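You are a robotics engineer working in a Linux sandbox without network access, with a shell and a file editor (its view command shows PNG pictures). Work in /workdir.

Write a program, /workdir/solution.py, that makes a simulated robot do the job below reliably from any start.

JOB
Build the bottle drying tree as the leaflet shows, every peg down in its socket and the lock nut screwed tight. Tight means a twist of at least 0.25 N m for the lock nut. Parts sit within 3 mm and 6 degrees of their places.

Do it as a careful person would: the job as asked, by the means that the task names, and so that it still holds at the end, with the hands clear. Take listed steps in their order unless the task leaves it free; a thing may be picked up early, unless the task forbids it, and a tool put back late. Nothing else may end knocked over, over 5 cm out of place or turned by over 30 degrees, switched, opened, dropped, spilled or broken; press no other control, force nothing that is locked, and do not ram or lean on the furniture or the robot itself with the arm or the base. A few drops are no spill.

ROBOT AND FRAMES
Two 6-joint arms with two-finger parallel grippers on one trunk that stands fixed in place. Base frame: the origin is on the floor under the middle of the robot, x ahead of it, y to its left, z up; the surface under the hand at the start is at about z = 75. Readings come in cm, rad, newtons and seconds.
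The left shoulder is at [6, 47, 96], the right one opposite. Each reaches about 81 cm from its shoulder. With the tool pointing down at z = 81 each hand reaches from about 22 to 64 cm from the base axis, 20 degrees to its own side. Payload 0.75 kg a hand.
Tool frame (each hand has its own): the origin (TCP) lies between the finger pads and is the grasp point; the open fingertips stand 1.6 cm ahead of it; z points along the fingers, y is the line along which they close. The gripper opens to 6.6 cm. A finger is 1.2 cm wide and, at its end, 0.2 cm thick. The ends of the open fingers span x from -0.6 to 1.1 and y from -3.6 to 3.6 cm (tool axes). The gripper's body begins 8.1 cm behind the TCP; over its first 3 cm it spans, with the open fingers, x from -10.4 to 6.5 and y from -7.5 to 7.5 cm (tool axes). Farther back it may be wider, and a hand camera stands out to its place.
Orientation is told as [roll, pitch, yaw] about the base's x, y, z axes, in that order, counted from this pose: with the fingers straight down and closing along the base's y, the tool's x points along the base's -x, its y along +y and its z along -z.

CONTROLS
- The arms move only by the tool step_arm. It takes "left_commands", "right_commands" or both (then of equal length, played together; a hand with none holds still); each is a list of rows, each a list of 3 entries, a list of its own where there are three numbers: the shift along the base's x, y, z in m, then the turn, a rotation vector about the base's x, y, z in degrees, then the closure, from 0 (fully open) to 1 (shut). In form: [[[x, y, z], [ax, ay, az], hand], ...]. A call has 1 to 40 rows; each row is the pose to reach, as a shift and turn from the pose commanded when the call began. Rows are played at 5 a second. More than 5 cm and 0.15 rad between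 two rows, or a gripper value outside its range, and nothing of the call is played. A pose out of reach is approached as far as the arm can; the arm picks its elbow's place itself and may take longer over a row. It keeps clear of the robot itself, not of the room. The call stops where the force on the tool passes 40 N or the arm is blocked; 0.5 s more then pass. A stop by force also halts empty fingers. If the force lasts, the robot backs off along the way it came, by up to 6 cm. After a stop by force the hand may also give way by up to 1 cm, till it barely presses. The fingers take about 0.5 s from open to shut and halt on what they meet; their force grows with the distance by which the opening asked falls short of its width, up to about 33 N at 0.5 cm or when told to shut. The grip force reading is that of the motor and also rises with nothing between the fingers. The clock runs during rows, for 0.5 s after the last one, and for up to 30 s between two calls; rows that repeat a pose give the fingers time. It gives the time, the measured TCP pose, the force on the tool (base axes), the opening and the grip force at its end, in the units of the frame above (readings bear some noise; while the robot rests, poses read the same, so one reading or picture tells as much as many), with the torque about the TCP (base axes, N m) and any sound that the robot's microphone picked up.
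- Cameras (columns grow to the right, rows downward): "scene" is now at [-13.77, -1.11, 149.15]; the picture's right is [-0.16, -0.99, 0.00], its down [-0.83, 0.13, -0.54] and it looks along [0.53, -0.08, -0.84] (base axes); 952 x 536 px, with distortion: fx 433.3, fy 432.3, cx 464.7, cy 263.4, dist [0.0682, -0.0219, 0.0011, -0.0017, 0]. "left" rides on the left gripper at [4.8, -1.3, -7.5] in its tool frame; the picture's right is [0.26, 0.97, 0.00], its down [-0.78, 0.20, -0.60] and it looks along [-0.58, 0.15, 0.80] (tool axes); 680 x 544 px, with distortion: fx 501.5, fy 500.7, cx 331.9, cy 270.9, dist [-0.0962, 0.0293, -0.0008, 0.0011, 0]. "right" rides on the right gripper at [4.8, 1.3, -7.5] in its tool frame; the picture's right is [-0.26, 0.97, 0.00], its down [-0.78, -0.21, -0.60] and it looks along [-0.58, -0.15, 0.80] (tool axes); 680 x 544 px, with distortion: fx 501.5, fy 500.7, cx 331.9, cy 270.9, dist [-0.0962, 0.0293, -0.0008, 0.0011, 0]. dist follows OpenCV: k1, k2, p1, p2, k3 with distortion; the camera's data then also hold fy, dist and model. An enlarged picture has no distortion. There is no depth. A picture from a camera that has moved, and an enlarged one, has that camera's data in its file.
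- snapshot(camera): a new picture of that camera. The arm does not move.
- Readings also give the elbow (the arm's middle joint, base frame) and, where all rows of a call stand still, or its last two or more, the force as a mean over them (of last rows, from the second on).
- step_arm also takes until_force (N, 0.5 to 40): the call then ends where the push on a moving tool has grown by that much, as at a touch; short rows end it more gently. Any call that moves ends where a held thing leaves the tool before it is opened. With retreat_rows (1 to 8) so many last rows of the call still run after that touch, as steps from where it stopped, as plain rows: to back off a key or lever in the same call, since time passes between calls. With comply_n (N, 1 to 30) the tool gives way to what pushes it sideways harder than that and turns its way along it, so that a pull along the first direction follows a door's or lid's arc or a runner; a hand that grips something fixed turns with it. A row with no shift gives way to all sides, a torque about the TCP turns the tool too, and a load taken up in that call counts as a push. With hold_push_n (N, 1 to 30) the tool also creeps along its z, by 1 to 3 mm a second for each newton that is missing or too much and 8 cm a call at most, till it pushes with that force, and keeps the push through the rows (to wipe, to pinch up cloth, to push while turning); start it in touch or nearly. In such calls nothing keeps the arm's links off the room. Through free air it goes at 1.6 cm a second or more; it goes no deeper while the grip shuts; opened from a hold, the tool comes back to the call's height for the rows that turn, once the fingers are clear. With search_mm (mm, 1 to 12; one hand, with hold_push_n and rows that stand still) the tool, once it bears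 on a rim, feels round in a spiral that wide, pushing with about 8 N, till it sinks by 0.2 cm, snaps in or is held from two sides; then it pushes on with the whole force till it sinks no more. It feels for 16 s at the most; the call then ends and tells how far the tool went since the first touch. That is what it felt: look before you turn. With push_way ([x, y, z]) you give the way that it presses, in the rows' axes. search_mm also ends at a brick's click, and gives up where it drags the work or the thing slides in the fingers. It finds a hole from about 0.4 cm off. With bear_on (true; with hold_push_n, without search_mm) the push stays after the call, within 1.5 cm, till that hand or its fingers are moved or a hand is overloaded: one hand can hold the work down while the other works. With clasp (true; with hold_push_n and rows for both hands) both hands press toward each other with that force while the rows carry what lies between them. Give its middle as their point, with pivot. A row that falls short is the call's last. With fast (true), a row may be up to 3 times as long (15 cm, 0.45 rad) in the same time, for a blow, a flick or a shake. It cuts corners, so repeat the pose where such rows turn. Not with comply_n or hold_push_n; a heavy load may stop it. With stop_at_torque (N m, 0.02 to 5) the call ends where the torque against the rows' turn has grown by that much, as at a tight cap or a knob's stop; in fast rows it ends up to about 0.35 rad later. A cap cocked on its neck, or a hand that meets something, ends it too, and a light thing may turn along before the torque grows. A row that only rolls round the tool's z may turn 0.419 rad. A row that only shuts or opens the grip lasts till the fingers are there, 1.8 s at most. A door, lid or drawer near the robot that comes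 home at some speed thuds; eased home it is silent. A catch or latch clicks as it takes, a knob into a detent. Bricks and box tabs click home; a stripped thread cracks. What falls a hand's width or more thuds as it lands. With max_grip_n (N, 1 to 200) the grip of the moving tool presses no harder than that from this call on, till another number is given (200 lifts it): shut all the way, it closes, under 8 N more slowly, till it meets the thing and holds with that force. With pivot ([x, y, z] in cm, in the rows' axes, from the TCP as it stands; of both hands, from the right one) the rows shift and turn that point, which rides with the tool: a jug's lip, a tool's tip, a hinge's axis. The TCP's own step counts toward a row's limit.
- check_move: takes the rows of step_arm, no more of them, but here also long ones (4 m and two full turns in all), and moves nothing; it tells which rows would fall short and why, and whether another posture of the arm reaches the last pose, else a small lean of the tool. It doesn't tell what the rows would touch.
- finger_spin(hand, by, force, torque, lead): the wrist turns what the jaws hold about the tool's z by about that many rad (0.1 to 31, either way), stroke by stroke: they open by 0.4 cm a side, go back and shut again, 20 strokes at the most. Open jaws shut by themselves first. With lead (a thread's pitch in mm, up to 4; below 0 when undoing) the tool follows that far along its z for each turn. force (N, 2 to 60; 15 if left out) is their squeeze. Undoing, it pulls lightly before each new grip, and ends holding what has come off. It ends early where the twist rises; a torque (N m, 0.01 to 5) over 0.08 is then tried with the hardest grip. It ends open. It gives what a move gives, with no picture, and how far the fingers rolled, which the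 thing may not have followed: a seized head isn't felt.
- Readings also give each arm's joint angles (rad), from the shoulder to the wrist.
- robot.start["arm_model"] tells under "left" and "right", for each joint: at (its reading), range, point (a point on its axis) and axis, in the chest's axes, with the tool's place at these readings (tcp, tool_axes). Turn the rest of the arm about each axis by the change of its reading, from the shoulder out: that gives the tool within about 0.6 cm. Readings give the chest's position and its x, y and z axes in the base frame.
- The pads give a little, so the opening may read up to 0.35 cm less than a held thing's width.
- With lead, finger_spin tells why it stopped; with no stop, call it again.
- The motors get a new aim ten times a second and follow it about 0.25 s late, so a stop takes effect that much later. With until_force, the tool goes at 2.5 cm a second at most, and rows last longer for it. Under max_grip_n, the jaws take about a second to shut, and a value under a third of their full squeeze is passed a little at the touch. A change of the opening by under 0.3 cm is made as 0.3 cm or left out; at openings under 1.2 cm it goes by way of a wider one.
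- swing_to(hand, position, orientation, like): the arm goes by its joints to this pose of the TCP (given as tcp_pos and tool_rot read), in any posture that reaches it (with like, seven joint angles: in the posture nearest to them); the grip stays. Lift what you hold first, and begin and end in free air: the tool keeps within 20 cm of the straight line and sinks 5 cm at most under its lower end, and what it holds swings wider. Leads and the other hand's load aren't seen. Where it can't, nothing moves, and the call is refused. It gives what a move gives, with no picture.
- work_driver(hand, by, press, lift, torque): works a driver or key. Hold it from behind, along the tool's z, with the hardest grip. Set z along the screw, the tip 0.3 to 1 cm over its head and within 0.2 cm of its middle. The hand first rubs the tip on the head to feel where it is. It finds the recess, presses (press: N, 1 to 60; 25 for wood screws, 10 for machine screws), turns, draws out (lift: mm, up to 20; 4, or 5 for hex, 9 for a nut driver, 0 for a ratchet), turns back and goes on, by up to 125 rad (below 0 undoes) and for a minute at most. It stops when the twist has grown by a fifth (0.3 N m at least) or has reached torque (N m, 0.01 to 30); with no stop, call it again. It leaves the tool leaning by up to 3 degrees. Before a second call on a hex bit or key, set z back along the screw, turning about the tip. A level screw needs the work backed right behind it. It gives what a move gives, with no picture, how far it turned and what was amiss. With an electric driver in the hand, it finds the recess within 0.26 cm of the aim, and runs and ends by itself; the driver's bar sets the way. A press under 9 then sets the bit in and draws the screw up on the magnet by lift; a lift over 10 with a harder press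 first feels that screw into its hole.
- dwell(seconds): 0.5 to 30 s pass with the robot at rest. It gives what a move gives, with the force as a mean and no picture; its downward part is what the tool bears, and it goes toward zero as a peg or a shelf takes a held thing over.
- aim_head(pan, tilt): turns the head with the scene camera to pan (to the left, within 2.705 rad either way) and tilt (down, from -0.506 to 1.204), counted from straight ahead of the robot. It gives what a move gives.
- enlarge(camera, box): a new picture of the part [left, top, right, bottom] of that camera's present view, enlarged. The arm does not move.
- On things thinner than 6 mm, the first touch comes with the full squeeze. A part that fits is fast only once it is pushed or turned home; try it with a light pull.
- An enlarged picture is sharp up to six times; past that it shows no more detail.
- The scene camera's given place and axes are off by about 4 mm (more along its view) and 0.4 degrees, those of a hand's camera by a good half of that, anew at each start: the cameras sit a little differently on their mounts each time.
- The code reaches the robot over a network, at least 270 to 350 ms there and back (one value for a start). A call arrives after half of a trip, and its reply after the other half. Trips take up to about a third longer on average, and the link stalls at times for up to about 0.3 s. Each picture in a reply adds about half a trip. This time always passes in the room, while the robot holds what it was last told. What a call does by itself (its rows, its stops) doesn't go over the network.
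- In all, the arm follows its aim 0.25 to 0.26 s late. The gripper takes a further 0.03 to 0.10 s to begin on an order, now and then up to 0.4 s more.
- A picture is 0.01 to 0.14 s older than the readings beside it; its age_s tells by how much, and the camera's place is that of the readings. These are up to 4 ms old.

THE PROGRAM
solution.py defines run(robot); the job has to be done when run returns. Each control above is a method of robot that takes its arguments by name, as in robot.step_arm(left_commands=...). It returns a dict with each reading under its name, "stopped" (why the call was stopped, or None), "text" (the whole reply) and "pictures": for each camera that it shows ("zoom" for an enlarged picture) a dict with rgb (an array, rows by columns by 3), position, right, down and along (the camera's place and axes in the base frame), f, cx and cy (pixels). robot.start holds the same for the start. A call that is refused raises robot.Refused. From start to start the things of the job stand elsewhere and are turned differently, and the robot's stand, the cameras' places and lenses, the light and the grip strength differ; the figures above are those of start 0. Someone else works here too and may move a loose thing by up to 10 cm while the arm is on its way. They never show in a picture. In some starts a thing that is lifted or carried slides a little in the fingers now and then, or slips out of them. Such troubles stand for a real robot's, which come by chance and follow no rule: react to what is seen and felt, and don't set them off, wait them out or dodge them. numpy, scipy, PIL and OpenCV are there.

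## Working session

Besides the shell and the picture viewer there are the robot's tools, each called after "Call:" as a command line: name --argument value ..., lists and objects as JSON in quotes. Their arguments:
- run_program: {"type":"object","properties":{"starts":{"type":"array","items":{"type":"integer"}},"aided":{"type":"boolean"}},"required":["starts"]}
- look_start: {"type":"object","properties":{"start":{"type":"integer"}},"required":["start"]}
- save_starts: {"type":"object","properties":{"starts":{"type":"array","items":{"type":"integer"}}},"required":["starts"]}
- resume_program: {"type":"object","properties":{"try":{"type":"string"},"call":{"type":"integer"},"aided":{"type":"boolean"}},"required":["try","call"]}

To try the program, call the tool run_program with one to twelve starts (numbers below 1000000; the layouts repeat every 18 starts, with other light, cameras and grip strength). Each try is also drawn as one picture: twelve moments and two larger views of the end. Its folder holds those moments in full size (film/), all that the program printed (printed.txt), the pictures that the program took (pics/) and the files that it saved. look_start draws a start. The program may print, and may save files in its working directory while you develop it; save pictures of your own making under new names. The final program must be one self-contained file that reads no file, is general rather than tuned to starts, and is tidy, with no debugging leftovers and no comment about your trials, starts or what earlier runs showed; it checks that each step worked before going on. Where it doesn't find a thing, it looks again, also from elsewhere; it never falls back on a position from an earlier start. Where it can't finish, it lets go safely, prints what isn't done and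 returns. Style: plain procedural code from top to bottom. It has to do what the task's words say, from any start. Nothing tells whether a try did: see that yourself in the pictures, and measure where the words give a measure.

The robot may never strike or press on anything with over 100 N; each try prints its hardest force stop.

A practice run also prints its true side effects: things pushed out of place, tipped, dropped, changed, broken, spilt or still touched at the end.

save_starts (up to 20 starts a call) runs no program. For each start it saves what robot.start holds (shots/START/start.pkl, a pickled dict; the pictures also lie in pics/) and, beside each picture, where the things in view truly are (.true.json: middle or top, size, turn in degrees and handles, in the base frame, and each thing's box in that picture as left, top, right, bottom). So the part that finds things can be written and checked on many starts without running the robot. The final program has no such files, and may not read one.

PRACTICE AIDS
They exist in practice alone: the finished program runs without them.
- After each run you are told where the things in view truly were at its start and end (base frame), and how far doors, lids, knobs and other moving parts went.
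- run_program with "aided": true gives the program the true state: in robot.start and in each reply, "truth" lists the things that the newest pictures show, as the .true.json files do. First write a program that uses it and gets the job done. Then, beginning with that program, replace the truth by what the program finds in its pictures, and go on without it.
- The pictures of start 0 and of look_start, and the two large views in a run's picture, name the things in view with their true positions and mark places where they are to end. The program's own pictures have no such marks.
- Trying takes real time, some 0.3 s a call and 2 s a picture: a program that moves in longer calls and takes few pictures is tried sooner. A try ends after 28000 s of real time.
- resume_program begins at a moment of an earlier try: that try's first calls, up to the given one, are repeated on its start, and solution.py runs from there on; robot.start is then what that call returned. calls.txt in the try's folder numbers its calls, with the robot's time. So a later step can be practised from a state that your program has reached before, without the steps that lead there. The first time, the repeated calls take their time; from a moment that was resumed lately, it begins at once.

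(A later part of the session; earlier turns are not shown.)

Call:
run_program --starts '[1,2]'

```text
start 1: the program ran to its end; ended at 399 s after 175 calls; force stops 0; side effects: none; picture: runs/013_start1/film.png
truly, at the start (base frame, cm): spacer ring middle [31.1, -12.2, 77.2], turned -19.0 degrees; peg hub middle [54.0, -24.8, 78.5], turned -90.0 degrees; long peg middle [49.0, 29.2, 81.9], turned -90.0 degrees; long peg middle [49.0, 24.8, 81.9], turned -90.0 degrees; long peg middle [49.0, 20.4, 81.9], turned -90.0 degrees; long peg middle [49.0, 16.0, 81.9], turned -90.0 degrees; spacer ring middle [45.5, -25.6, 77.2], turned -110.0 degrees; peg hub middle [52.8, -40.6, 78.5], turned -134.0 degrees; long peg middle [54.5, 29.2, 81.9], turned -90.0 degrees; long peg middle [54.5, 24.8, 81.9], turned -90.0 degrees; long peg middle [54.5, 20.4, 81.9], turned -90.0 degrees; long peg middle [54.5, 16.0, 81.9], turned -90.0 degrees; spacer ring middle [30.2, -31.5, 77.2], turned 123.0 degrees; peg hub middle [36.7, -42.2, 78.5], turned 93.0 degrees; short peg middle [39.5, 29.2, 80.2], turned -90.0 degrees; short peg middle [39.5, 24.8, 80.2], turned -90.0 degrees
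truly, at the end (base frame, cm): spacer ring middle [47.6, -5.3, 85.8], turned -93.0 degrees; peg hub middle [47.6, -5.3, 82.5], turned -3.0 degrees; long peg middle [49.0, 29.2, 81.9], turned -90.0 degrees; long peg middle [49.0, 24.8, 81.9], turned -90.0 degrees; long peg middle [49.0, 20.4, 81.9], turned -90.0 degrees; long peg middle [49.0, 16.0, 81.9], turned -90.0 degrees; spacer ring middle [47.5, -5.3, 79.2], turned -3.0 degrees; peg hub middle [47.6, -5.3, 89.1], turned -2.0 degrees; long peg middle [54.5, 29.2, 81.9], turned -90.0 degrees; long peg middle [54.5, 24.8, 81.9], turned -90.0 degrees; long peg middle [54.5, 20.4, 81.9], turned -90.0 degrees; long peg middle [54.5, 16.0, 81.9], turned -90.0 degrees; spacer ring middle [47.6, -5.3, 92.4], turned 178.0 degrees; peg hub middle [47.6, -5.3, 95.7], turned 177.0 degrees; short peg middle [39.5, 29.2, 80.2], turned -90.0 degrees; short peg middle [39.5, 24.8, 80.2], turned -90.0 degrees
the base is not where it was put

start 2: the program ran to its end; ended at 108 s after 40 calls; force stops 0; side effects: bt spacer1 is still touched; picture: runs/013_start2/film.png
truly, at the start (base frame, cm): spacer ring middle [52.2, -29.7, 77.2], turned 97.0 degrees; peg hub middle [71.0, -41.2, 78.5], turned -6.0 degrees; long peg middle [59.0, 29.2, 81.9], turned -90.0 degrees; long peg middle [59.0, 24.8, 81.9], turned -90.0 degrees; long peg middle [59.0, 20.4, 81.9], turned -90.0 degrees; long peg middle [59.0, 16.0, 81.9], turned -90.0 degrees; spacer ring middle [59.5, -21.8, 77.2], turned 98.0 degrees; peg hub middle [58.0, -46.8, 77.3], turned -5.0 degrees; long peg middle [64.5, 29.2, 81.9], turned -90.0 degrees; long peg middle [64.5, 24.8, 81.9], turned -90.0 degrees; long peg middle [64.5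, 20.4, 81.9], turned -90.0 degrees; long peg middle [64.5, 16.0, 81.9], turned -90.0 degrees; spacer ring middle [60.6, -33.1, 77.2], turned -1.0 degrees; peg hub middle [43.5, -42.2, 78.5], turned 48.0 degrees; short peg middle [49.5, 29.2, 80.2], turned -90.0 degrees; short peg middle [49.5, 24.8, 80.2], turned -90.0 degrees
truly, at the end (base frame, cm): spacer ring middle [57.5, -5.2, 98.7], turned 82.0 degrees; peg hub middle [71.0, -41.2, 78.5], turned -6.0 degrees; long peg middle [59.0, 29.2, 81.9], turned -90.0 degrees; long peg middle [59.0, 24.8, 81.9], turned -90.0 degrees; long peg middle [59.0, 20.4, 81.9], turned -90.0 degrees; long peg middle [59.0, 16.0, 81.9], turned -90.0 degrees; spacer ring middle [59.5, -21.8, 77.2], turned 98.0 degrees; peg hub middle [58.0, -46.8, 77.3], turned -5.0 degrees; long peg middle [64.5, 29.2, 81.9], turned -90.0 degrees; long peg middle [64.5, 24.8, 81.9], turned -90.0 degrees; long peg middle [64.5, 20.4, 81.9], turned -90.0 degrees; long peg middle [64.5, 16.0, 81.9], turned -90.0 degrees; spacer ring middle [60.6, -33.1, 77.2], turned -1.0 degrees; peg hub middle [43.5, -42.2, 78.5], turned 48.0 degrees; short peg middle [49.5, 29.2, 80.2], turned -90.0 degrees; short peg middle [49.5, 24.8, 80.2], turned -90.0 degrees
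the ring does not go over the post
```

```bash
cd /workdir && grep -E 'work_in|CHECK' runs/013_start*/log.txt | cut -c1-150; awk '/PLAN tray/{p=1} p' runs/013_start1/log.txt | cut -c14-250 | sed 's/  */ /g'; tail -22 runs/013_start2/log.txt | cut -c14-250 | sed 's/  */ /g'; export OMP_NUM_THREADS=1; python3 w/zf.py 013_start2:7:ring 013_start2:7:ring 013_start2:8:ring
```

```text
runs/013_start1/log.txt:[   98   142]   work_in 0.1 [-0.01  0.07 -0.86] [-16.9, -12.3, -1.4]
runs/013_start1/log.txt:[  154   237]   work_in 0.1 [ 0.11 -0.16 -0.09] [16.4, 15.5, 6.2]
runs/013_start1/log.txt:[  159   248]   work_in 0.2 [ 0.16 -0.22 -0.1 ] [15.7, 17.0, 6.4]
runs/013_start1/log.txt:[  163   259]   work_in 0.32 [ 0.09  0.   -1.24] [17.3, 18.0, 0.7]
runs/013_start1/log.txt:[  173   281] CHECKPOINT hub1 call 70
runs/013_start1/log.txt:[  216   348]   work_in 0.1 [-0.01 -0.05 -0.96] [-3.8, -1.4, -6.8]
runs/013_start1/log.txt:[  275   435]   work_in 0.1 [ 0.   -0.   -1.18] [-13.0, -8.2, -3.3]
runs/013_start1/log.txt:[  322   504]   work_in 0.1 [-0.01  0.09 -1.16] [14.3, 19.5, 1.7]
runs/013_start1/log.txt:[  368   583]   work_in 0.1 [ 0.04 -0.03 -1.13] [13.2, 14.1, -1.3]
runs/013_start1/log.txt:[  375   599] CHECKPOINT stack call 163
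runs/013_start2/log.txt:[   94   144]   work_in 0.1 [-0.03  0.08 -0.08] [10.2, 6.9, -0.1]
runs/013_start2/log.txt:[   98   154]   work_in 0.2 [-0.04  0.08 -0.07] [10.7, 4.9, -0.5]
runs/013_start2/log.txt:[  103   165]   work_in 0.32 [ 0.01  0.13 -0.05] [18.4, 10.2, 3.0]
runs/013_start2/log.txt:[  108   177]   work_in 0.45 [ 0.01  0.17 -0.04] [19.3, 9.8, 2.8]
 PLAN tray [47.52 -4.3 76.14] yaw -1 to [43.52 -8.3 ] turn 0 rating -0.4 az 44 tilt 25 0.5s
 set_grip right tcp [ 44.83 -7.22 102.93] F [3.4, 3.5, -3.5] M [0.23, -0.15, 0.03] w 5.59 lead [ 1 -36 -7 6 -3 -2] +-+-++
 travel right tcp [ 45.98 -5.79 101.31] miss [-0.09 -0.08 -0.08] [-0.28 -0.1 0.24] F [-14.2, -15.6, -6.7] M [0.24, -0.2, 0.04] w 5.59 lead [ -3 0 -20 6 3 -2] -+-++-
 fit 25 surprise 0.5 cam 0.03,0.04 | base 0.47/259 long 0.83/268 long 0.90/193 red 0.85/2433
 go right tcp [47.18 -4.5 97.82] miss [-0.11 0.03 0.05] [ 0.05 0.24 -0.22] F [-14.9, -13.6, -3.5] M [-0.26, 0.22, -0.02] w 5.59 lead [ -3 -2 -17 4 -8 3] -+-+-+
 settle 0.13 right tcp [47.18 -4.5 97.82] miss [-0.11 0.03 0.05] [ 0.05 0.24 -0.22] F [-14.9, -13.6, -3.5] M [-0.26, 0.22, -0.02] w 5.59 lead [ -3 -2 -17 4 -8 3] -+-+-+
 set_grip right tcp [47.28 -4.5 97.85] F [-12.9, -12.3, 0.0] M [-0.11, 0.17, 0.02] w 3.89 lead [ 0 -3 -14 -3 -7 3] -+-+-+
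 carried right tcp [43.83 -8.11 99.64] miss [0.54 0.39 1.79] [ 1.7 -2.24 -0.26] F [17.2, 17.6, 9.8] M [0.09, 0.24, -0.06] w 3.89 lead [ 2 -24 18 -1 3 -5] +-+--+
 set_grip right tcp [43.49 -8.46 99.07] F [7.1, 6.8, 2.9] M [0.2, -0.09, 0.04] w 5.59 lead [ 2 -22 1 -1 -2 1] +-+--+
 go right tcp [ 42.13 -9.74 102.54] miss [-0.05 -0.05 -0.11] [-0.32 0.11 0.13] F [0.1, -0.7, -8.4] M [0.23, -0.22, 0.06] w 5.59 lead [ 3 -40 -17 0 0 3] +---++
 set_grip right tcp [ 42.14 -9.74 102.58] F [3.8, 3.1, -4.6] M [0.06, 0.04, 0.05] w 6.59 lead [ 2 -39 -17 1 1 2] +---++
 travel right tcp [ 31.14 -19.04 106.37] miss [0.21 0. 0.08] [-0.6 -0.48 -0.03] F [9.1, 8.9, 5.3] M [-0.28, 0.24, -0.03] w 6.59 lead [ 1 -29 5 3 -13 -2] +-+--+
 fit 26 surprise 3.7 cam 0.04,0.14 0.02,0.01 | base 0.05/3355 d0.50,2.1 long 0.93/375 long 0.96/391 long 0.95/163 short 0.96/346 ring 0.19/328 d0.49,2.1 ring 0.10/260 d0.50,2.1 red 0.22/2749 d0.49,2.1 green 0.18/2168 d0.50,2.1 red 0.20/1
 fit 27 surprise 4.0 cam 0.04,0.13 0.01,0.01 | base 0.07/3378 d0.28,4.8 long 0.93/375 long 0.96/391 long 0.94/161 short 0.95/346 ring 0.26/319 d0.28,4.8 ring 0.10/260 d0.28,4.8 red 0.22/2722 d0.28,4.8 green 0.21/2146 d0.28,4.8 red 0.17/1
 REJECTED
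 TROUBLE the base is not where it was put
 PLAN ring [ 51.96 -29.72 76.25] az 76 tilt 55 az on post 69 fall 3.5 0.5s
 travel left tcp [ 46.95 3.56 105.75] miss [-0.16 0.03 -0.25] [0.17 0.4 0.07] F [7.0, -7.4, -0.2] M [0.36, 0.19, 0.01] w 6.59 lead [ -2 -47 -4 -1 -10 -2] --++--
 set_grip right tcp [ 27.85 -56.14 107.95] F [5.2, -1.4, -0.1] M [0.02, -0.11, 0.03] w 6.59 lead [ 1 -16 -5 -1 2 4] --+-++
 travel right tcp [ 50.73 -34.56 81.41] miss [-0.02 0.11 0.11] [-0.09 -0.08 -0.03] F [-6.7, -0.2, 5.5] M [0.18, 0.1, 0.24] w 6.59 lead [ 0 2 -14 4 7 -3] ++-+--
 fit 7 surprise 5.4 cam 0.16,0.45 | base 0.85/2319 d0.13,0.1 long 0.84/172 ring 0.88/446 d0.20,0.4 ring 0.81/815 d0.26,0.6 ring 0.92/455 d0.18,0.2
 go right tcp [ 51.61 -32.35 79.71] miss [0.01 0.01 0.07] [ 0.32 -0.16 0.21] F [-10.9, -1.5, 6.0] M [0.19, 0.11, 0.25] w 6.59 lead [ 2 -2 -12 3 -2 4] ++-+--
 settle 0.07 right tcp [ 51.61 -32.35 79.71] miss [0.01 0.01 0.07] [ 0.32 -0.16 0.21] F [-10.9, -1.5, 6.0] M [0.19, 0.11, 0.25] w 6.59 lead [ 2 -2 -12 3 -2 4] ++-+--
 go right tcp [ 52.09 -30.31 78.23] miss [0.03 0.05 0.03] [0.12 0.02 0.4 ] F [-10.8, -0.9, 8.3] M [0.21, 0.02, 0.26] w 6.59 lead [ 2 -4 -5 9 -6 -2] ++-+--
 settle 0.06 right tcp [ 52.09 -30.31 78.23] miss [0.03 0.05 0.03] [0.12 0.02 0.4 ] F [-10.8, -0.9, 8.3] M [0.21, 0.02, 0.26] w 6.59 lead [ 2 -4 -5 9 -6 -2] ++-+--
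 set_grip right tcp [ 52.23 -30.3 78.21] F [-6.8, -0.5, 6.6] M [0.04, -0.05, -0.09] w 3.61 lead [ 1 -5 -3 7 -1 -4] ++-+--
 go right tcp [ 52.19 -30.31 81.19] miss [-0.04 -0.01 -0.02] [-0. 0.19 0.12] F [12.9, 0.4, -9.4] M [-0.22, -0.13, -0.26] w 3.61 lead [ 1 -48 5 4 4 -1] +-+-++
 travel right tcp [ 57.39 -5.77 102.46] miss [ 0.11 -0.01 -0.09] [-0.08 -0.1 -0.24] F [-17.5, -11.6, -2.5] M [0.0, 0.07, 0.04] w 3.61 lead [ 2 -8 -10 3 -5 1] ++---+
 fit 8 surprise 4.3 cam 0.16,0.13 0.15,0.16 | base 0.75/1400 d0.12,0.1 long 0.81/158 d0.12,0.1 ring 0.95/252 d0.12,0.1 ring 0.98/246 d0.12,0.0 red 0.55/361 d0.12,0.0 green 0.80/612 d0.12,0.1 ring 0.87/1168 d0.09,1.3
 go right tcp [ 57.35 -5.59 101.79] miss [-0.05 -0.03 -0. ] [ 0.05 -0.21 -0.23] F [-16.6, -9.1, -2.0] M [0.21, -0.19, -0.22] w 3.61 lead [ 1 -1 -22 0 12 6] ++--++
 settle 0.05 right tcp [ 57.35 -5.59 101.79] miss [-0.05 -0.03 -0. ] [ 0.05 -0.21 -0.23] F [-16.6, -9.1, -2.0] M [0.21, -0.19, -0.22] w 3.61 lead [ 1 -1 -22 0 12 6] ++--++
 go right tcp [ 57.36 -5.48 100. ] miss [-0.03 0.08 -0.19] [-0.03 0.18 -0.02] F [1.8, 1.2, 5.9] M [-0.19, 0.21, 0.18] w 3.61 lead [-3 -6 1 7 -5 -3] -+++--
 settle 0.09 right tcp [ 57.48 -5.54 100.23] miss [0.08 0.02 0.04] [0.12 0.08 0.06] F [-17.9, -10.1, -0.6] M [-0.14, 0.14, 0.15] w 3.61 lead [-1 -9 -9 6 -9 -3] -+-+--
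 work_in 0.1 [-0.03 0.08 -0.08] [10.2, 6.9, -0.1]
 work_in 0.2 [-0.04 0.08 -0.07] [10.7, 4.9, -0.5]
 work_in 0.32 [ 0.01 0.13 -0.05] [18.4, 10.2, 3.0]
 work_in 0.45 [ 0.01 0.17 -0.04] [19.3, 9.8, 2.8]
 TROUBLE the ring does not go over the post
013_start2:7:ring [ 52.2  -29.79  76.3 ] yaw 6.7 tilt [ 0.1  -0.13] match 0.81 base [57.47 -5.35 76.33] yaw -0.9
013_start2:7:ring [ 52.2  -29.79  76.3 ] yaw 6.7 tilt [ 0.1  -0.13] match 0.81 base [57.47 -5.35 76.33] yaw -0.9
013_start2:8:ring [ 57.51  -5.29 100.6 ] yaw -1.6 tilt [-0.98 -0.72] match 0.87 base [57.54 -5.25 76.34] yaw -0.9
```

```bash
cd /workdir && ls -la . src w && wc -l src/*
```

```text
.:
total 124
drwxr-xr-x 11 agent agent  4096 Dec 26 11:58 .
drwxr-xr-x 22 root  root   4096 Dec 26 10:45 ..
drwxr-xr-x  2 agent agent  4096 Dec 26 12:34 __pycache__
drwxr-xr-x  3 agent agent  4096 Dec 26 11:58 bak
-rwxr-xr-x  1 agent agent   160 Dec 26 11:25 build.sh
drwxr-xr-x  2 agent agent  4096 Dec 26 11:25 old
drwxr-xr-x  2 agent agent  4096 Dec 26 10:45 pics
drwxr-xr-x 35 agent agent  4096 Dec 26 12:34 runs
drwxr-xr-x 20 agent agent  4096 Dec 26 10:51 shots
-rw-r--r--  1 agent agent 73526 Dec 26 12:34 solution.py
drwxr-xr-x  2 agent agent  4096 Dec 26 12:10 src
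drwxr-xr-x  3 agent agent  4096 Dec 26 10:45 start0
drwxr-xr-x  2 agent agent  4096 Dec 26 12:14 w

src:
total 92
drwxr-xr-x  2 agent agent  4096 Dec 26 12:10 .
drwxr-xr-x 11 agent agent  4096 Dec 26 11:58 ..
-rw-r--r--  1 agent agent  1817 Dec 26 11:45 00_head.py
-rw-r--r--  1 agent agent  7799 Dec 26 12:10 10_shapes.py
-rw-r--r--  1 agent agent  2853 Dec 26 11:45 15_arm_model.py
-rw-r--r--  1 agent agent  2809 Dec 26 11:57 18_belief.py
-rw-r--r--  1 agent agent 12836 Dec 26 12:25 20_vision.py
-rw-r--r--  1 agent agent 10907 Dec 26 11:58 25_finding.py
-rw-r--r--  1 agent agent  6179 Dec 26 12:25 30_motion.py
-rw-r--r--  1 agent agent  5307 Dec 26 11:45 35_planning.py
-rw-r--r--  1 agent agent  2536 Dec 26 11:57 40_steps.py
-rw-r--r--  1 agent agent  7110 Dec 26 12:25 50_handling.py
-rw-r--r--  1 agent agent  7154 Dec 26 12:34 60_pegs.py

w:
total 12428
drwxr-xr-x  2 agent agent    4096 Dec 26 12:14 .
drwxr-xr-x 11 agent agent    4096 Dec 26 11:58 ..
-rw-r--r--  1 agent agent 1120196 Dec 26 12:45 a.png
-rw-r--r--  1 agent agent    1559 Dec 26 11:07 an2.py
-rw-r--r--  1 agent agent     685 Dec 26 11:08 an3.py
-rw-r--r--  1 agent agent    2919 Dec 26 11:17 an4.py
-rw-r--r--  1 agent agent    1346 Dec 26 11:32 an5.py
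-rw-r--r--  1 agent agent 1641371 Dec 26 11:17 b.png
-rw-r--r--  1 agent agent    2802 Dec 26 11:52 ba.py
-rw-r--r--  1 agent agent     971 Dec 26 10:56 cam.py
-rw-r--r--  1 agent agent    5490 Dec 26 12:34 debug.py
-rw-r--r--  1 agent agent    1229 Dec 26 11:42 det.py
-rw-r--r--  1 agent agent    2662 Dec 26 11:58 dev.py
-rw-r--r--  1 agent agent    2226 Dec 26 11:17 dims.py
-rw-r--r--  1 agent agent    2434 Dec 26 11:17 dims2.py
-rw-r--r--  1 agent agent     753 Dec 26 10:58 e1.py
-rw-r--r--  1 agent agent    1886 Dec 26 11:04 e2.py
-rw-r--r--  1 agent agent    1301 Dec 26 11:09 e3.py
-rw-r--r--  1 agent agent    1695 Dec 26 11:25 e4.py
-rw-r--r--  1 agent agent    1224 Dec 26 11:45 e5.py
-rw-r--r--  1 agent agent     729 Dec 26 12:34 e6.py
-rw-r--r--  1 agent agent    2440 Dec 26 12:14 e7.py
-rw-r--r--  1 agent agent    2730 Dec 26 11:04 lib0.py
-rw-r--r--  1 agent agent     520 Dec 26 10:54 mont.py
-rw-r--r--  1 agent agent     881 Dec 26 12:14 mot.py
-rw-r--r--  1 agent agent     726 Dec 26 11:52 o1.txt
-rw-r--r--  1 agent agent    2208 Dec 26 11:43 o2.txt
-rw-r--r--  1 agent agent  198736 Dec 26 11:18 pnp.pkl
-rw-r--r--  1 agent agent     668 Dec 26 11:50 rf.py
-rw-r--r--  1 agent agent 3383422 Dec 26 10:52 sheet0.png
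-rw-r--r--  1 agent agent 3125767 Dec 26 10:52 sheet1.png
-rw-r--r--  1 agent agent 3119063 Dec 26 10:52 sheet2.png
-rw-r--r--  1 agent agent     161 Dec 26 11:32 sub.py
-rw-r--r--  1 agent agent     829 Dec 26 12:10 t.py
-rw-r--r--  1 agent agent    1299 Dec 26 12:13 zf.py
   76 src/00_head.py
  164 src/10_shapes.py
   61 src/15_arm_model.py
   75 src/18_belief.py
  245 src/20_vision.py
  203 src/25_finding.py
  132 src/30_motion.py
  112 src/35_planning.py
   54 src/40_steps.py
  147 src/50_handling.py
  126 src/60_pegs.py
 1395 total
```

```bash
cd /workdir && cat src/00_head.py src/10_shapes.py src/15_arm_model.py
```

```text
"""Builds the bottle drying tree. Lengths are in cm, angles in rad, poses are 4 x 4 matrices."""
import itertools

import cv2
import numpy as np
from scipy.linalg import block_diag
from scipy.spatial import ConvexHull
from scipy.spatial.distance import cdist
from scipy.spatial.transform import Rotation

DEG = np.pi / 180
X, Y, Z = np.eye(3)


# ---------------------------------------------------------------- geometry

def unit(v):
    return np.asarray(v, float) / np.linalg.norm(v, axis=-1, keepdims=True)


def norm(v):
    return float(np.linalg.norm(v))


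def rot(vector):
    return cv2.Rodrigues(np.asarray(vector, float))[0]


def rotvec(matrix):
    return Rotation.from_matrix(matrix[:3, :3]).as_rotvec()


def frame(position=(0, 0, 0), axes=np.eye(3)):
    pose = np.eye(4)
    pose[:3, :3], pose[:3, 3] = axes, position
    return pose


def spin(vector):
    return frame(axes=rot(vector))


def inv(pose):
    return frame(-pose[:3, 3] @ pose[:3, :3], pose[:3, :3].T)


def place(pose, points):
    return np.asarray(points, float) @ pose[:3, :3].T + pose[:3, 3]


def nudge(pose, twist):
    """The pose shifted by twist[:3] and turned about its own origin by twist[3:], in base axes."""
    return frame(pose[:3, 3] + twist[:3], rot(twist[3:]) @ pose[:3, :3])


def twist_to(start, goal):
    return np.r_[goal[:3, 3] - start[:3, 3], rotvec(goal[:3, :3] @ start[:3, :3].T)]


def angle(a, b):
    return float(np.arccos(np.clip(unit(a) @ unit(b), -1, 1)))


def wrap(value, period=2 * np.pi):
    return (value + period / 2) % period - period / 2


def heading(vector):
    return float(np.arctan2(vector[1], vector[0]))


def turn_onto(a, b):
    """The least rotation that takes direction a to direction b."""
    axis = np.cross(a, b)
    return rot(axis / max(norm(axis), 1e-9) * angle(a, b))


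# ---------------------------------------------------------------- the parts' shapes
# A shape holds edge samples (point, tangent and, on a tube's outline, its signed radius),
# convex solids (as planes) that hide what lies behind them, and balls to keep the hands off.

SIZE = dict(hub_r=2.0, hub_h=4.6, ring_r=1.85, ring_h=2.0, hole=1.03,
            lean=35 * DEG, mouth_out=4.0, mouth_up=2.91, socket_len=2.7, socket_r=0.95, bore_r=0.76,
            peg_r=0.6, tray_r=11.17, rim=0.4, rim_h=2.0, floor_h=0.55, collar_r=2.6, collar_h=2.0,
            post=1.0, post_h=21.4, bevel=0.25, stud_r=0.47, stud_h=23.1,
            nut_r=2.25, nut_h=2.97, neck_r=1.67, neck_h=1.67, nut_bevel=0.3,
            rack_h=1.9, board_x=26.0, board_y=38.0, board_h=1.2)
PEG_LENGTH = {"long": 11.5, "short": 8.0}
FACES = 14


def circle(centre, axis, radius, count):
    turn = np.arange(count) * 2 * np.pi / count
    flat = np.c_[np.cos(turn), np.sin(turn), np.zeros(count)]
    return centre + radius * flat @ turn_onto(Z, axis).T


def hull(points):
    """The planes of the points' convex hull, padded to a common count."""
    planes = np.unique(ConvexHull(points).equations.round(5), axis=0)
    return planes[np.minimum(np.arange(FACES + 2), len(planes) - 1)]


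def line_edges(a, b, step, radius=0.0):
    count = max(2, round(norm(np.subtract(b, a)) / step))
    share = (np.arange(count)[:, None] + 0.5) / count
    return np.c_[a + share * np.subtract(b, a), np.tile([*unit(np.subtract(b, a)), radius, step], (count, 1))]


def loop_edges(corners, step):
    return np.vstack([line_edges(a, b, step) for a, b in zip(corners, np.roll(corners, 1, 0))])


def circle_edges(centre, axis, radius, step):
    points = circle(centre, axis, radius, round(2 * np.pi * radius / step))
    return np.c_[points, unit(np.cross(axis, points - centre)), np.tile([0, step], (len(points), 1))]


def make_shape(edges=(), solids=(), balls=()):
    return {"edges": np.vstack([np.zeros((0, 8)), *edges]),
            "solids": np.reshape(solids, (-1, FACES + 2, 4)),
            "balls": np.vstack([np.zeros((0, 4)), *balls])}


def join(*shapes):
    return {key: np.concatenate([shape[key] for shape in shapes]) for key in shapes[0]}


def moved(shape, pose):
    edges, solids, balls = (shape[key].copy() for key in ("edges", "solids", "balls"))
    edges[:, :3], edges[:, 3:6] = place(pose, edges[:, :3]), edges[:, 3:6] @ pose[:3, :3].T
    solids[..., :3] = solids[..., :3] @ pose[:3, :3].T
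    solids[..., 3] -= solids[..., :3] @ pose[:3, 3]
    balls[:, :3] = place(pose, balls[:, :3])
    return {"edges": edges, "solids": solids, "balls": balls}


def tube(low, high, radius, step=0.25, ends=(True, True)):
    """An upright cylinder between two heights."""
    edges = [line_edges(low * Z, high * Z, step, side * radius) for side in (-1, 1)]
    edges += [circle_edges(z * Z, Z, radius, step) for z, shown in zip((low, high), ends) if shown]
    solid = hull(np.vstack([circle(z * Z, Z, radius, FACES) for z in (low, high)]))
    ball = min(radius, 0.6, (high - low) / 2)
    heights = np.linspace(low + ball, high - ball, max(2, round((high - low) / 0.7)))
    rings = [circle(z * Z, Z, radius - ball, max(1, round(8 * (radius - ball)))) for z in heights]
    return make_shape(edges, [solid], [np.c_[ring, np.full(len(ring), ball)] for ring in rings])


def square(half, z):
    return np.array([[half, half, z], [-half, half, z], [-half, -half, z], [half, -half, z]])


def sleeve(radius, height):
    """A spacer ring or a hub's body; the origin is in the middle of its underside."""
    holes = [loop_edges(square(SIZE["hole"], z), 0.15) for z in (0, height)]
    return join(tube(0.08, height - 0.03, radius), make_shape(holes))


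def socket_pose(colour, index):
    """A socket's mouth on its hub, with z pointing out of it."""
    turn = spin(Z * (index * 90 + (45 if colour == "green" else 0)) * DEG)
    return turn @ frame([SIZE["mouth_out"], 0, SIZE["mouth_up"]], rot(Y * SIZE["lean"]))


def hub_shape(colour):
    socket = join(tube(-SIZE["socket_len"], 0, SIZE["socket_r"], 0.2),
                  make_shape([circle_edges(0 * Z, Z, SIZE["bore_r"], 0.15)]))
    return join(sleeve(SIZE["hub_r"], SIZE["hub_h"]), *[moved(socket, socket_pose(colour, i)) for i in range(4)])


def ring_shape():
    return sleeve(SIZE["ring_r"], SIZE["ring_h"])


def peg_shape(length):
    """A peg; the origin is in the middle of its lower end."""
    return tube(0.1, length - 0.1, SIZE["peg_r"], 0.25)


def nut_shape():
    top, neck, radius, bevel = (SIZE[key] for key in ("nut_h", "neck_h", "nut_r", "nut_bevel"))
    return join(tube(0, neck, SIZE["neck_r"], ends=(True, False)), tube(neck, top - bevel, radius),
                make_shape([circle_edges(top * Z, Z, radius - bevel, 0.25)]))


def base_shape():
    """The tray with its square post; the origin is in the middle of its underside."""
    radius, rim, half, top, bevel = (SIZE[key] for key in ("tray_r", "rim_h", "post", "post_h", "bevel"))
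    foot, shoulder, crown = square(half, SIZE["collar_h"]), square(half, top), square(half - bevel, top + bevel)
    edges = [circle_edges(z * Z, Z, r, 0.7) for z, r in ((0.13, radius), (rim, radius), (rim, radius - SIZE["rim"]))]
    edges += [line_edges(a, b, 0.35) for a, b in zip(foot, shoulder)]
    edges += [loop_edges(foot, 0.25), loop_edges(shoulder, 0.15)]
    wall = np.c_[circle((rim - 0.4) * Z, Z, radius - 0.3, 90), np.full(90, 0.4)]
    post = np.c_[np.linspace(SIZE["collar_h"] * Z, (top - 1) * Z, 24), np.full(24, 1.4 * half)]
    floor = hull(np.vstack([circle(z * Z, Z, radius, FACES) for z in (0, SIZE["floor_h"])]))
    return join(make_shape(edges, [floor, hull(np.vstack([foot, shoulder, crown]))], [wall, post]),
                tube(SIZE["floor_h"], SIZE["collar_h"] - 0.28, SIZE["collar_r"], 0.3),
                tube(top + bevel, SIZE["stud_h"], SIZE["stud_r"], 0.2, (False, True)))


def box_corners(xs, ys, zs):
    return np.array([[x, y, z] for x in xs for y in ys for z in zs], float)


def slab(half_x, half_y, low, high, step):
    """A box about the z axis, with balls along its upper edges."""
    loops = [square(1.0, z) * [half_x, half_y, 1] for z in (low, high)]
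    ball = min((high - low) / 2, 0.6)
    rim = loop_edges(square(1.0, high - ball) * [half_x - ball, half_y - ball, 1], 1.2)[:, :3]
    return make_shape([loop_edges(loop, step) for loop in loops], [hull(np.vstack(loops))], [np.c_[rim, np.full(len(rim), ball)]])


def rack_holes(kind):
    return [np.array([x, y, 0]) for x in ((-2.75, 2.75) if kind == "long" else (0,)) for y in (-6.6, -2.2, 2.2, 6.6)]


def rack_shape(kind):
    return slab(4.35 if kind == "long" else 1.55, 8.5, 0, SIZE["rack_h"], 0.5)


def leaflet_shape():
    """The sheet, leaning back; the origin is in the middle of its foot."""
    grid = np.array([[x, y, -0.8, 0.8] for x in np.linspace(-14.5, 14.5, 15) for y in np.linspace(-20.5, 20.5, 21)])
    sheet = join(slab(14.85, 21, -0.3, 0, 1.2), make_shape(balls=[grid]))
    return moved(sheet, spin(-Y * 61 * DEG) @ frame([14.85, 0, 0]))


def gripper_blocks(hand, width):
    """The corners of the gripper's convex blocks in its tool frame; the fingers come first."""
    blocks = []
    for side in (-1, 1):
        tip = box_corners((-0.6, 0.6), side * (width / 2 + np.array([0, 0.2])), [1.6])
        heel = box_corners((-3.0, 2.7), side * (width / 2 + np.array([0.5, 2.6])), [-4.9, -7.5])
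        blocks.append(np.vstack([tip, heel]))
    lens = 1.3 * SIDE[hand]
    return blocks + [box_corners((-3.0, 2.7), (-7.5, 7.5), (-7.4, -10.5)),
                     box_corners((-4.3, 1.8), (-2.5, 2.5), (-8.1, -22)),
                     box_corners((-11.8, -4), (-2.2, 2.2), (-9, -13.8)),
                     box_corners((2.7, 5.9), (lens - 1, lens + 1), (-6.7, -8.9))]



# ---------------------------------------------------------------- the arms' model

SIDE = {"left": -1, "right": 1}
UPPER, BEND, FORE, HAND = 30.585, 0.196, 30.0, 19.98
LOWEST = np.array([-2.9, -1.7, 0.48, -2.95, 0.28, -2.95])
HIGHEST = np.array([2.9, 1.17, 2.75, 2.95, 2.1, 2.95])
TOOL_DOWN = np.diag([-1.0, 1.0, -1.0])


def shoulder(hand):
    return np.array([6.0, -47.0 * SIDE[hand], 96.0])


def links(hand, joints):
    """The tool's pose, and each joint's axis and a point on it."""
    swing = rot(Z * SIDE[hand] * joints[0])
    fore = swing @ rot(Y * (joints[1] + joints[2]))
    rolled = fore @ rot(Z * SIDE[hand] * joints[3])
    axes = rolled @ rot(Y * joints[4]) @ rot(Z * SIDE[hand] * joints[5])
    elbow = shoulder(hand) + UPPER * (swing @ rot(Y * (joints[1] + BEND)))[:, 2]
    wrist = elbow + FORE * fore[:, 2]
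    ways = [SIDE[hand] * Z, swing[:, 1], swing[:, 1], SIDE[hand] * fore[:, 2], rolled[:, 1], SIDE[hand] * axes[:, 2]]
    return frame(wrist + HAND * axes[:, 2], axes), np.array(ways), np.array([shoulder(hand)] * 2 + [elbow] + [wrist] * 3)


def forward(hand, joints):
    return links(hand, joints)[0]


def backward(hand, pose):
    """The joint angles for a tool pose, with the elbow up and the wrist bent forward."""
    wrist = pose[:3, 3] - HAND * pose[:3, 2] - shoulder(hand)
    bend = np.arccos(np.clip((wrist @ wrist - UPPER ** 2 - FORE ** 2) / (2 * UPPER * FORE), -1, 1))
    lift = np.arctan2(norm(wrist[:2]), wrist[2]) - np.arctan2(FORE * np.sin(bend), UPPER + FORE * np.cos(bend))
    rest = (rot(Z * heading(wrist)) @ rot(Y * (lift + bend))).T @ pose[:3, :3]
    return np.array([SIDE[hand] * heading(wrist), lift - BEND, bend + BEND, SIDE[hand] * heading(rest[:, 2]),
                     np.arccos(np.clip(rest[2, 2], -1, 1)), SIDE[hand] * np.arctan2(rest[2, 1], -rest[2, 0])])


def tool_axes(azimuth, tilt):
    """The fingers point down, lifted by tilt toward the azimuth, and close level; the camera is below."""
    return rot(Z * azimuth) @ rot(Y * (np.pi - tilt))


def weight_torques(hand, joints):
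    """How hard the arm's own weight turns each joint, in N m."""
    tool, ways, points = links(hand, joints)
    masses = np.array([0.8, 0.6, 1.0])
    middles = np.array([(points[1] + points[2]) / 2, (points[2] + points[3]) / 2, points[3] + 9 * tool[:3, 2]])
    return np.array([0.0981 * masses[first:] @ np.cross(middles[first:] - point, -Z) @ way
                     for first, way, point in zip((0, 0, 1, 2, 2, 2), ways, points)])


def friction_lag(hand, joints, ways):
    """How far each joint's aim has to lie from the joint to keep it going this way (+1 or -1)."""
    torques = weight_torques(hand, joints)
    sag = -torques * [0, 3.4, 1.7, 5, 6, 0]
    drag = np.array([2.3, 7.8, 7.8, 1.8, 2.6, 2.0]) + np.abs(torques) * [0, 1.6, 0, 0, 0, 0]
    return (sag + ways * drag) / 1000
```

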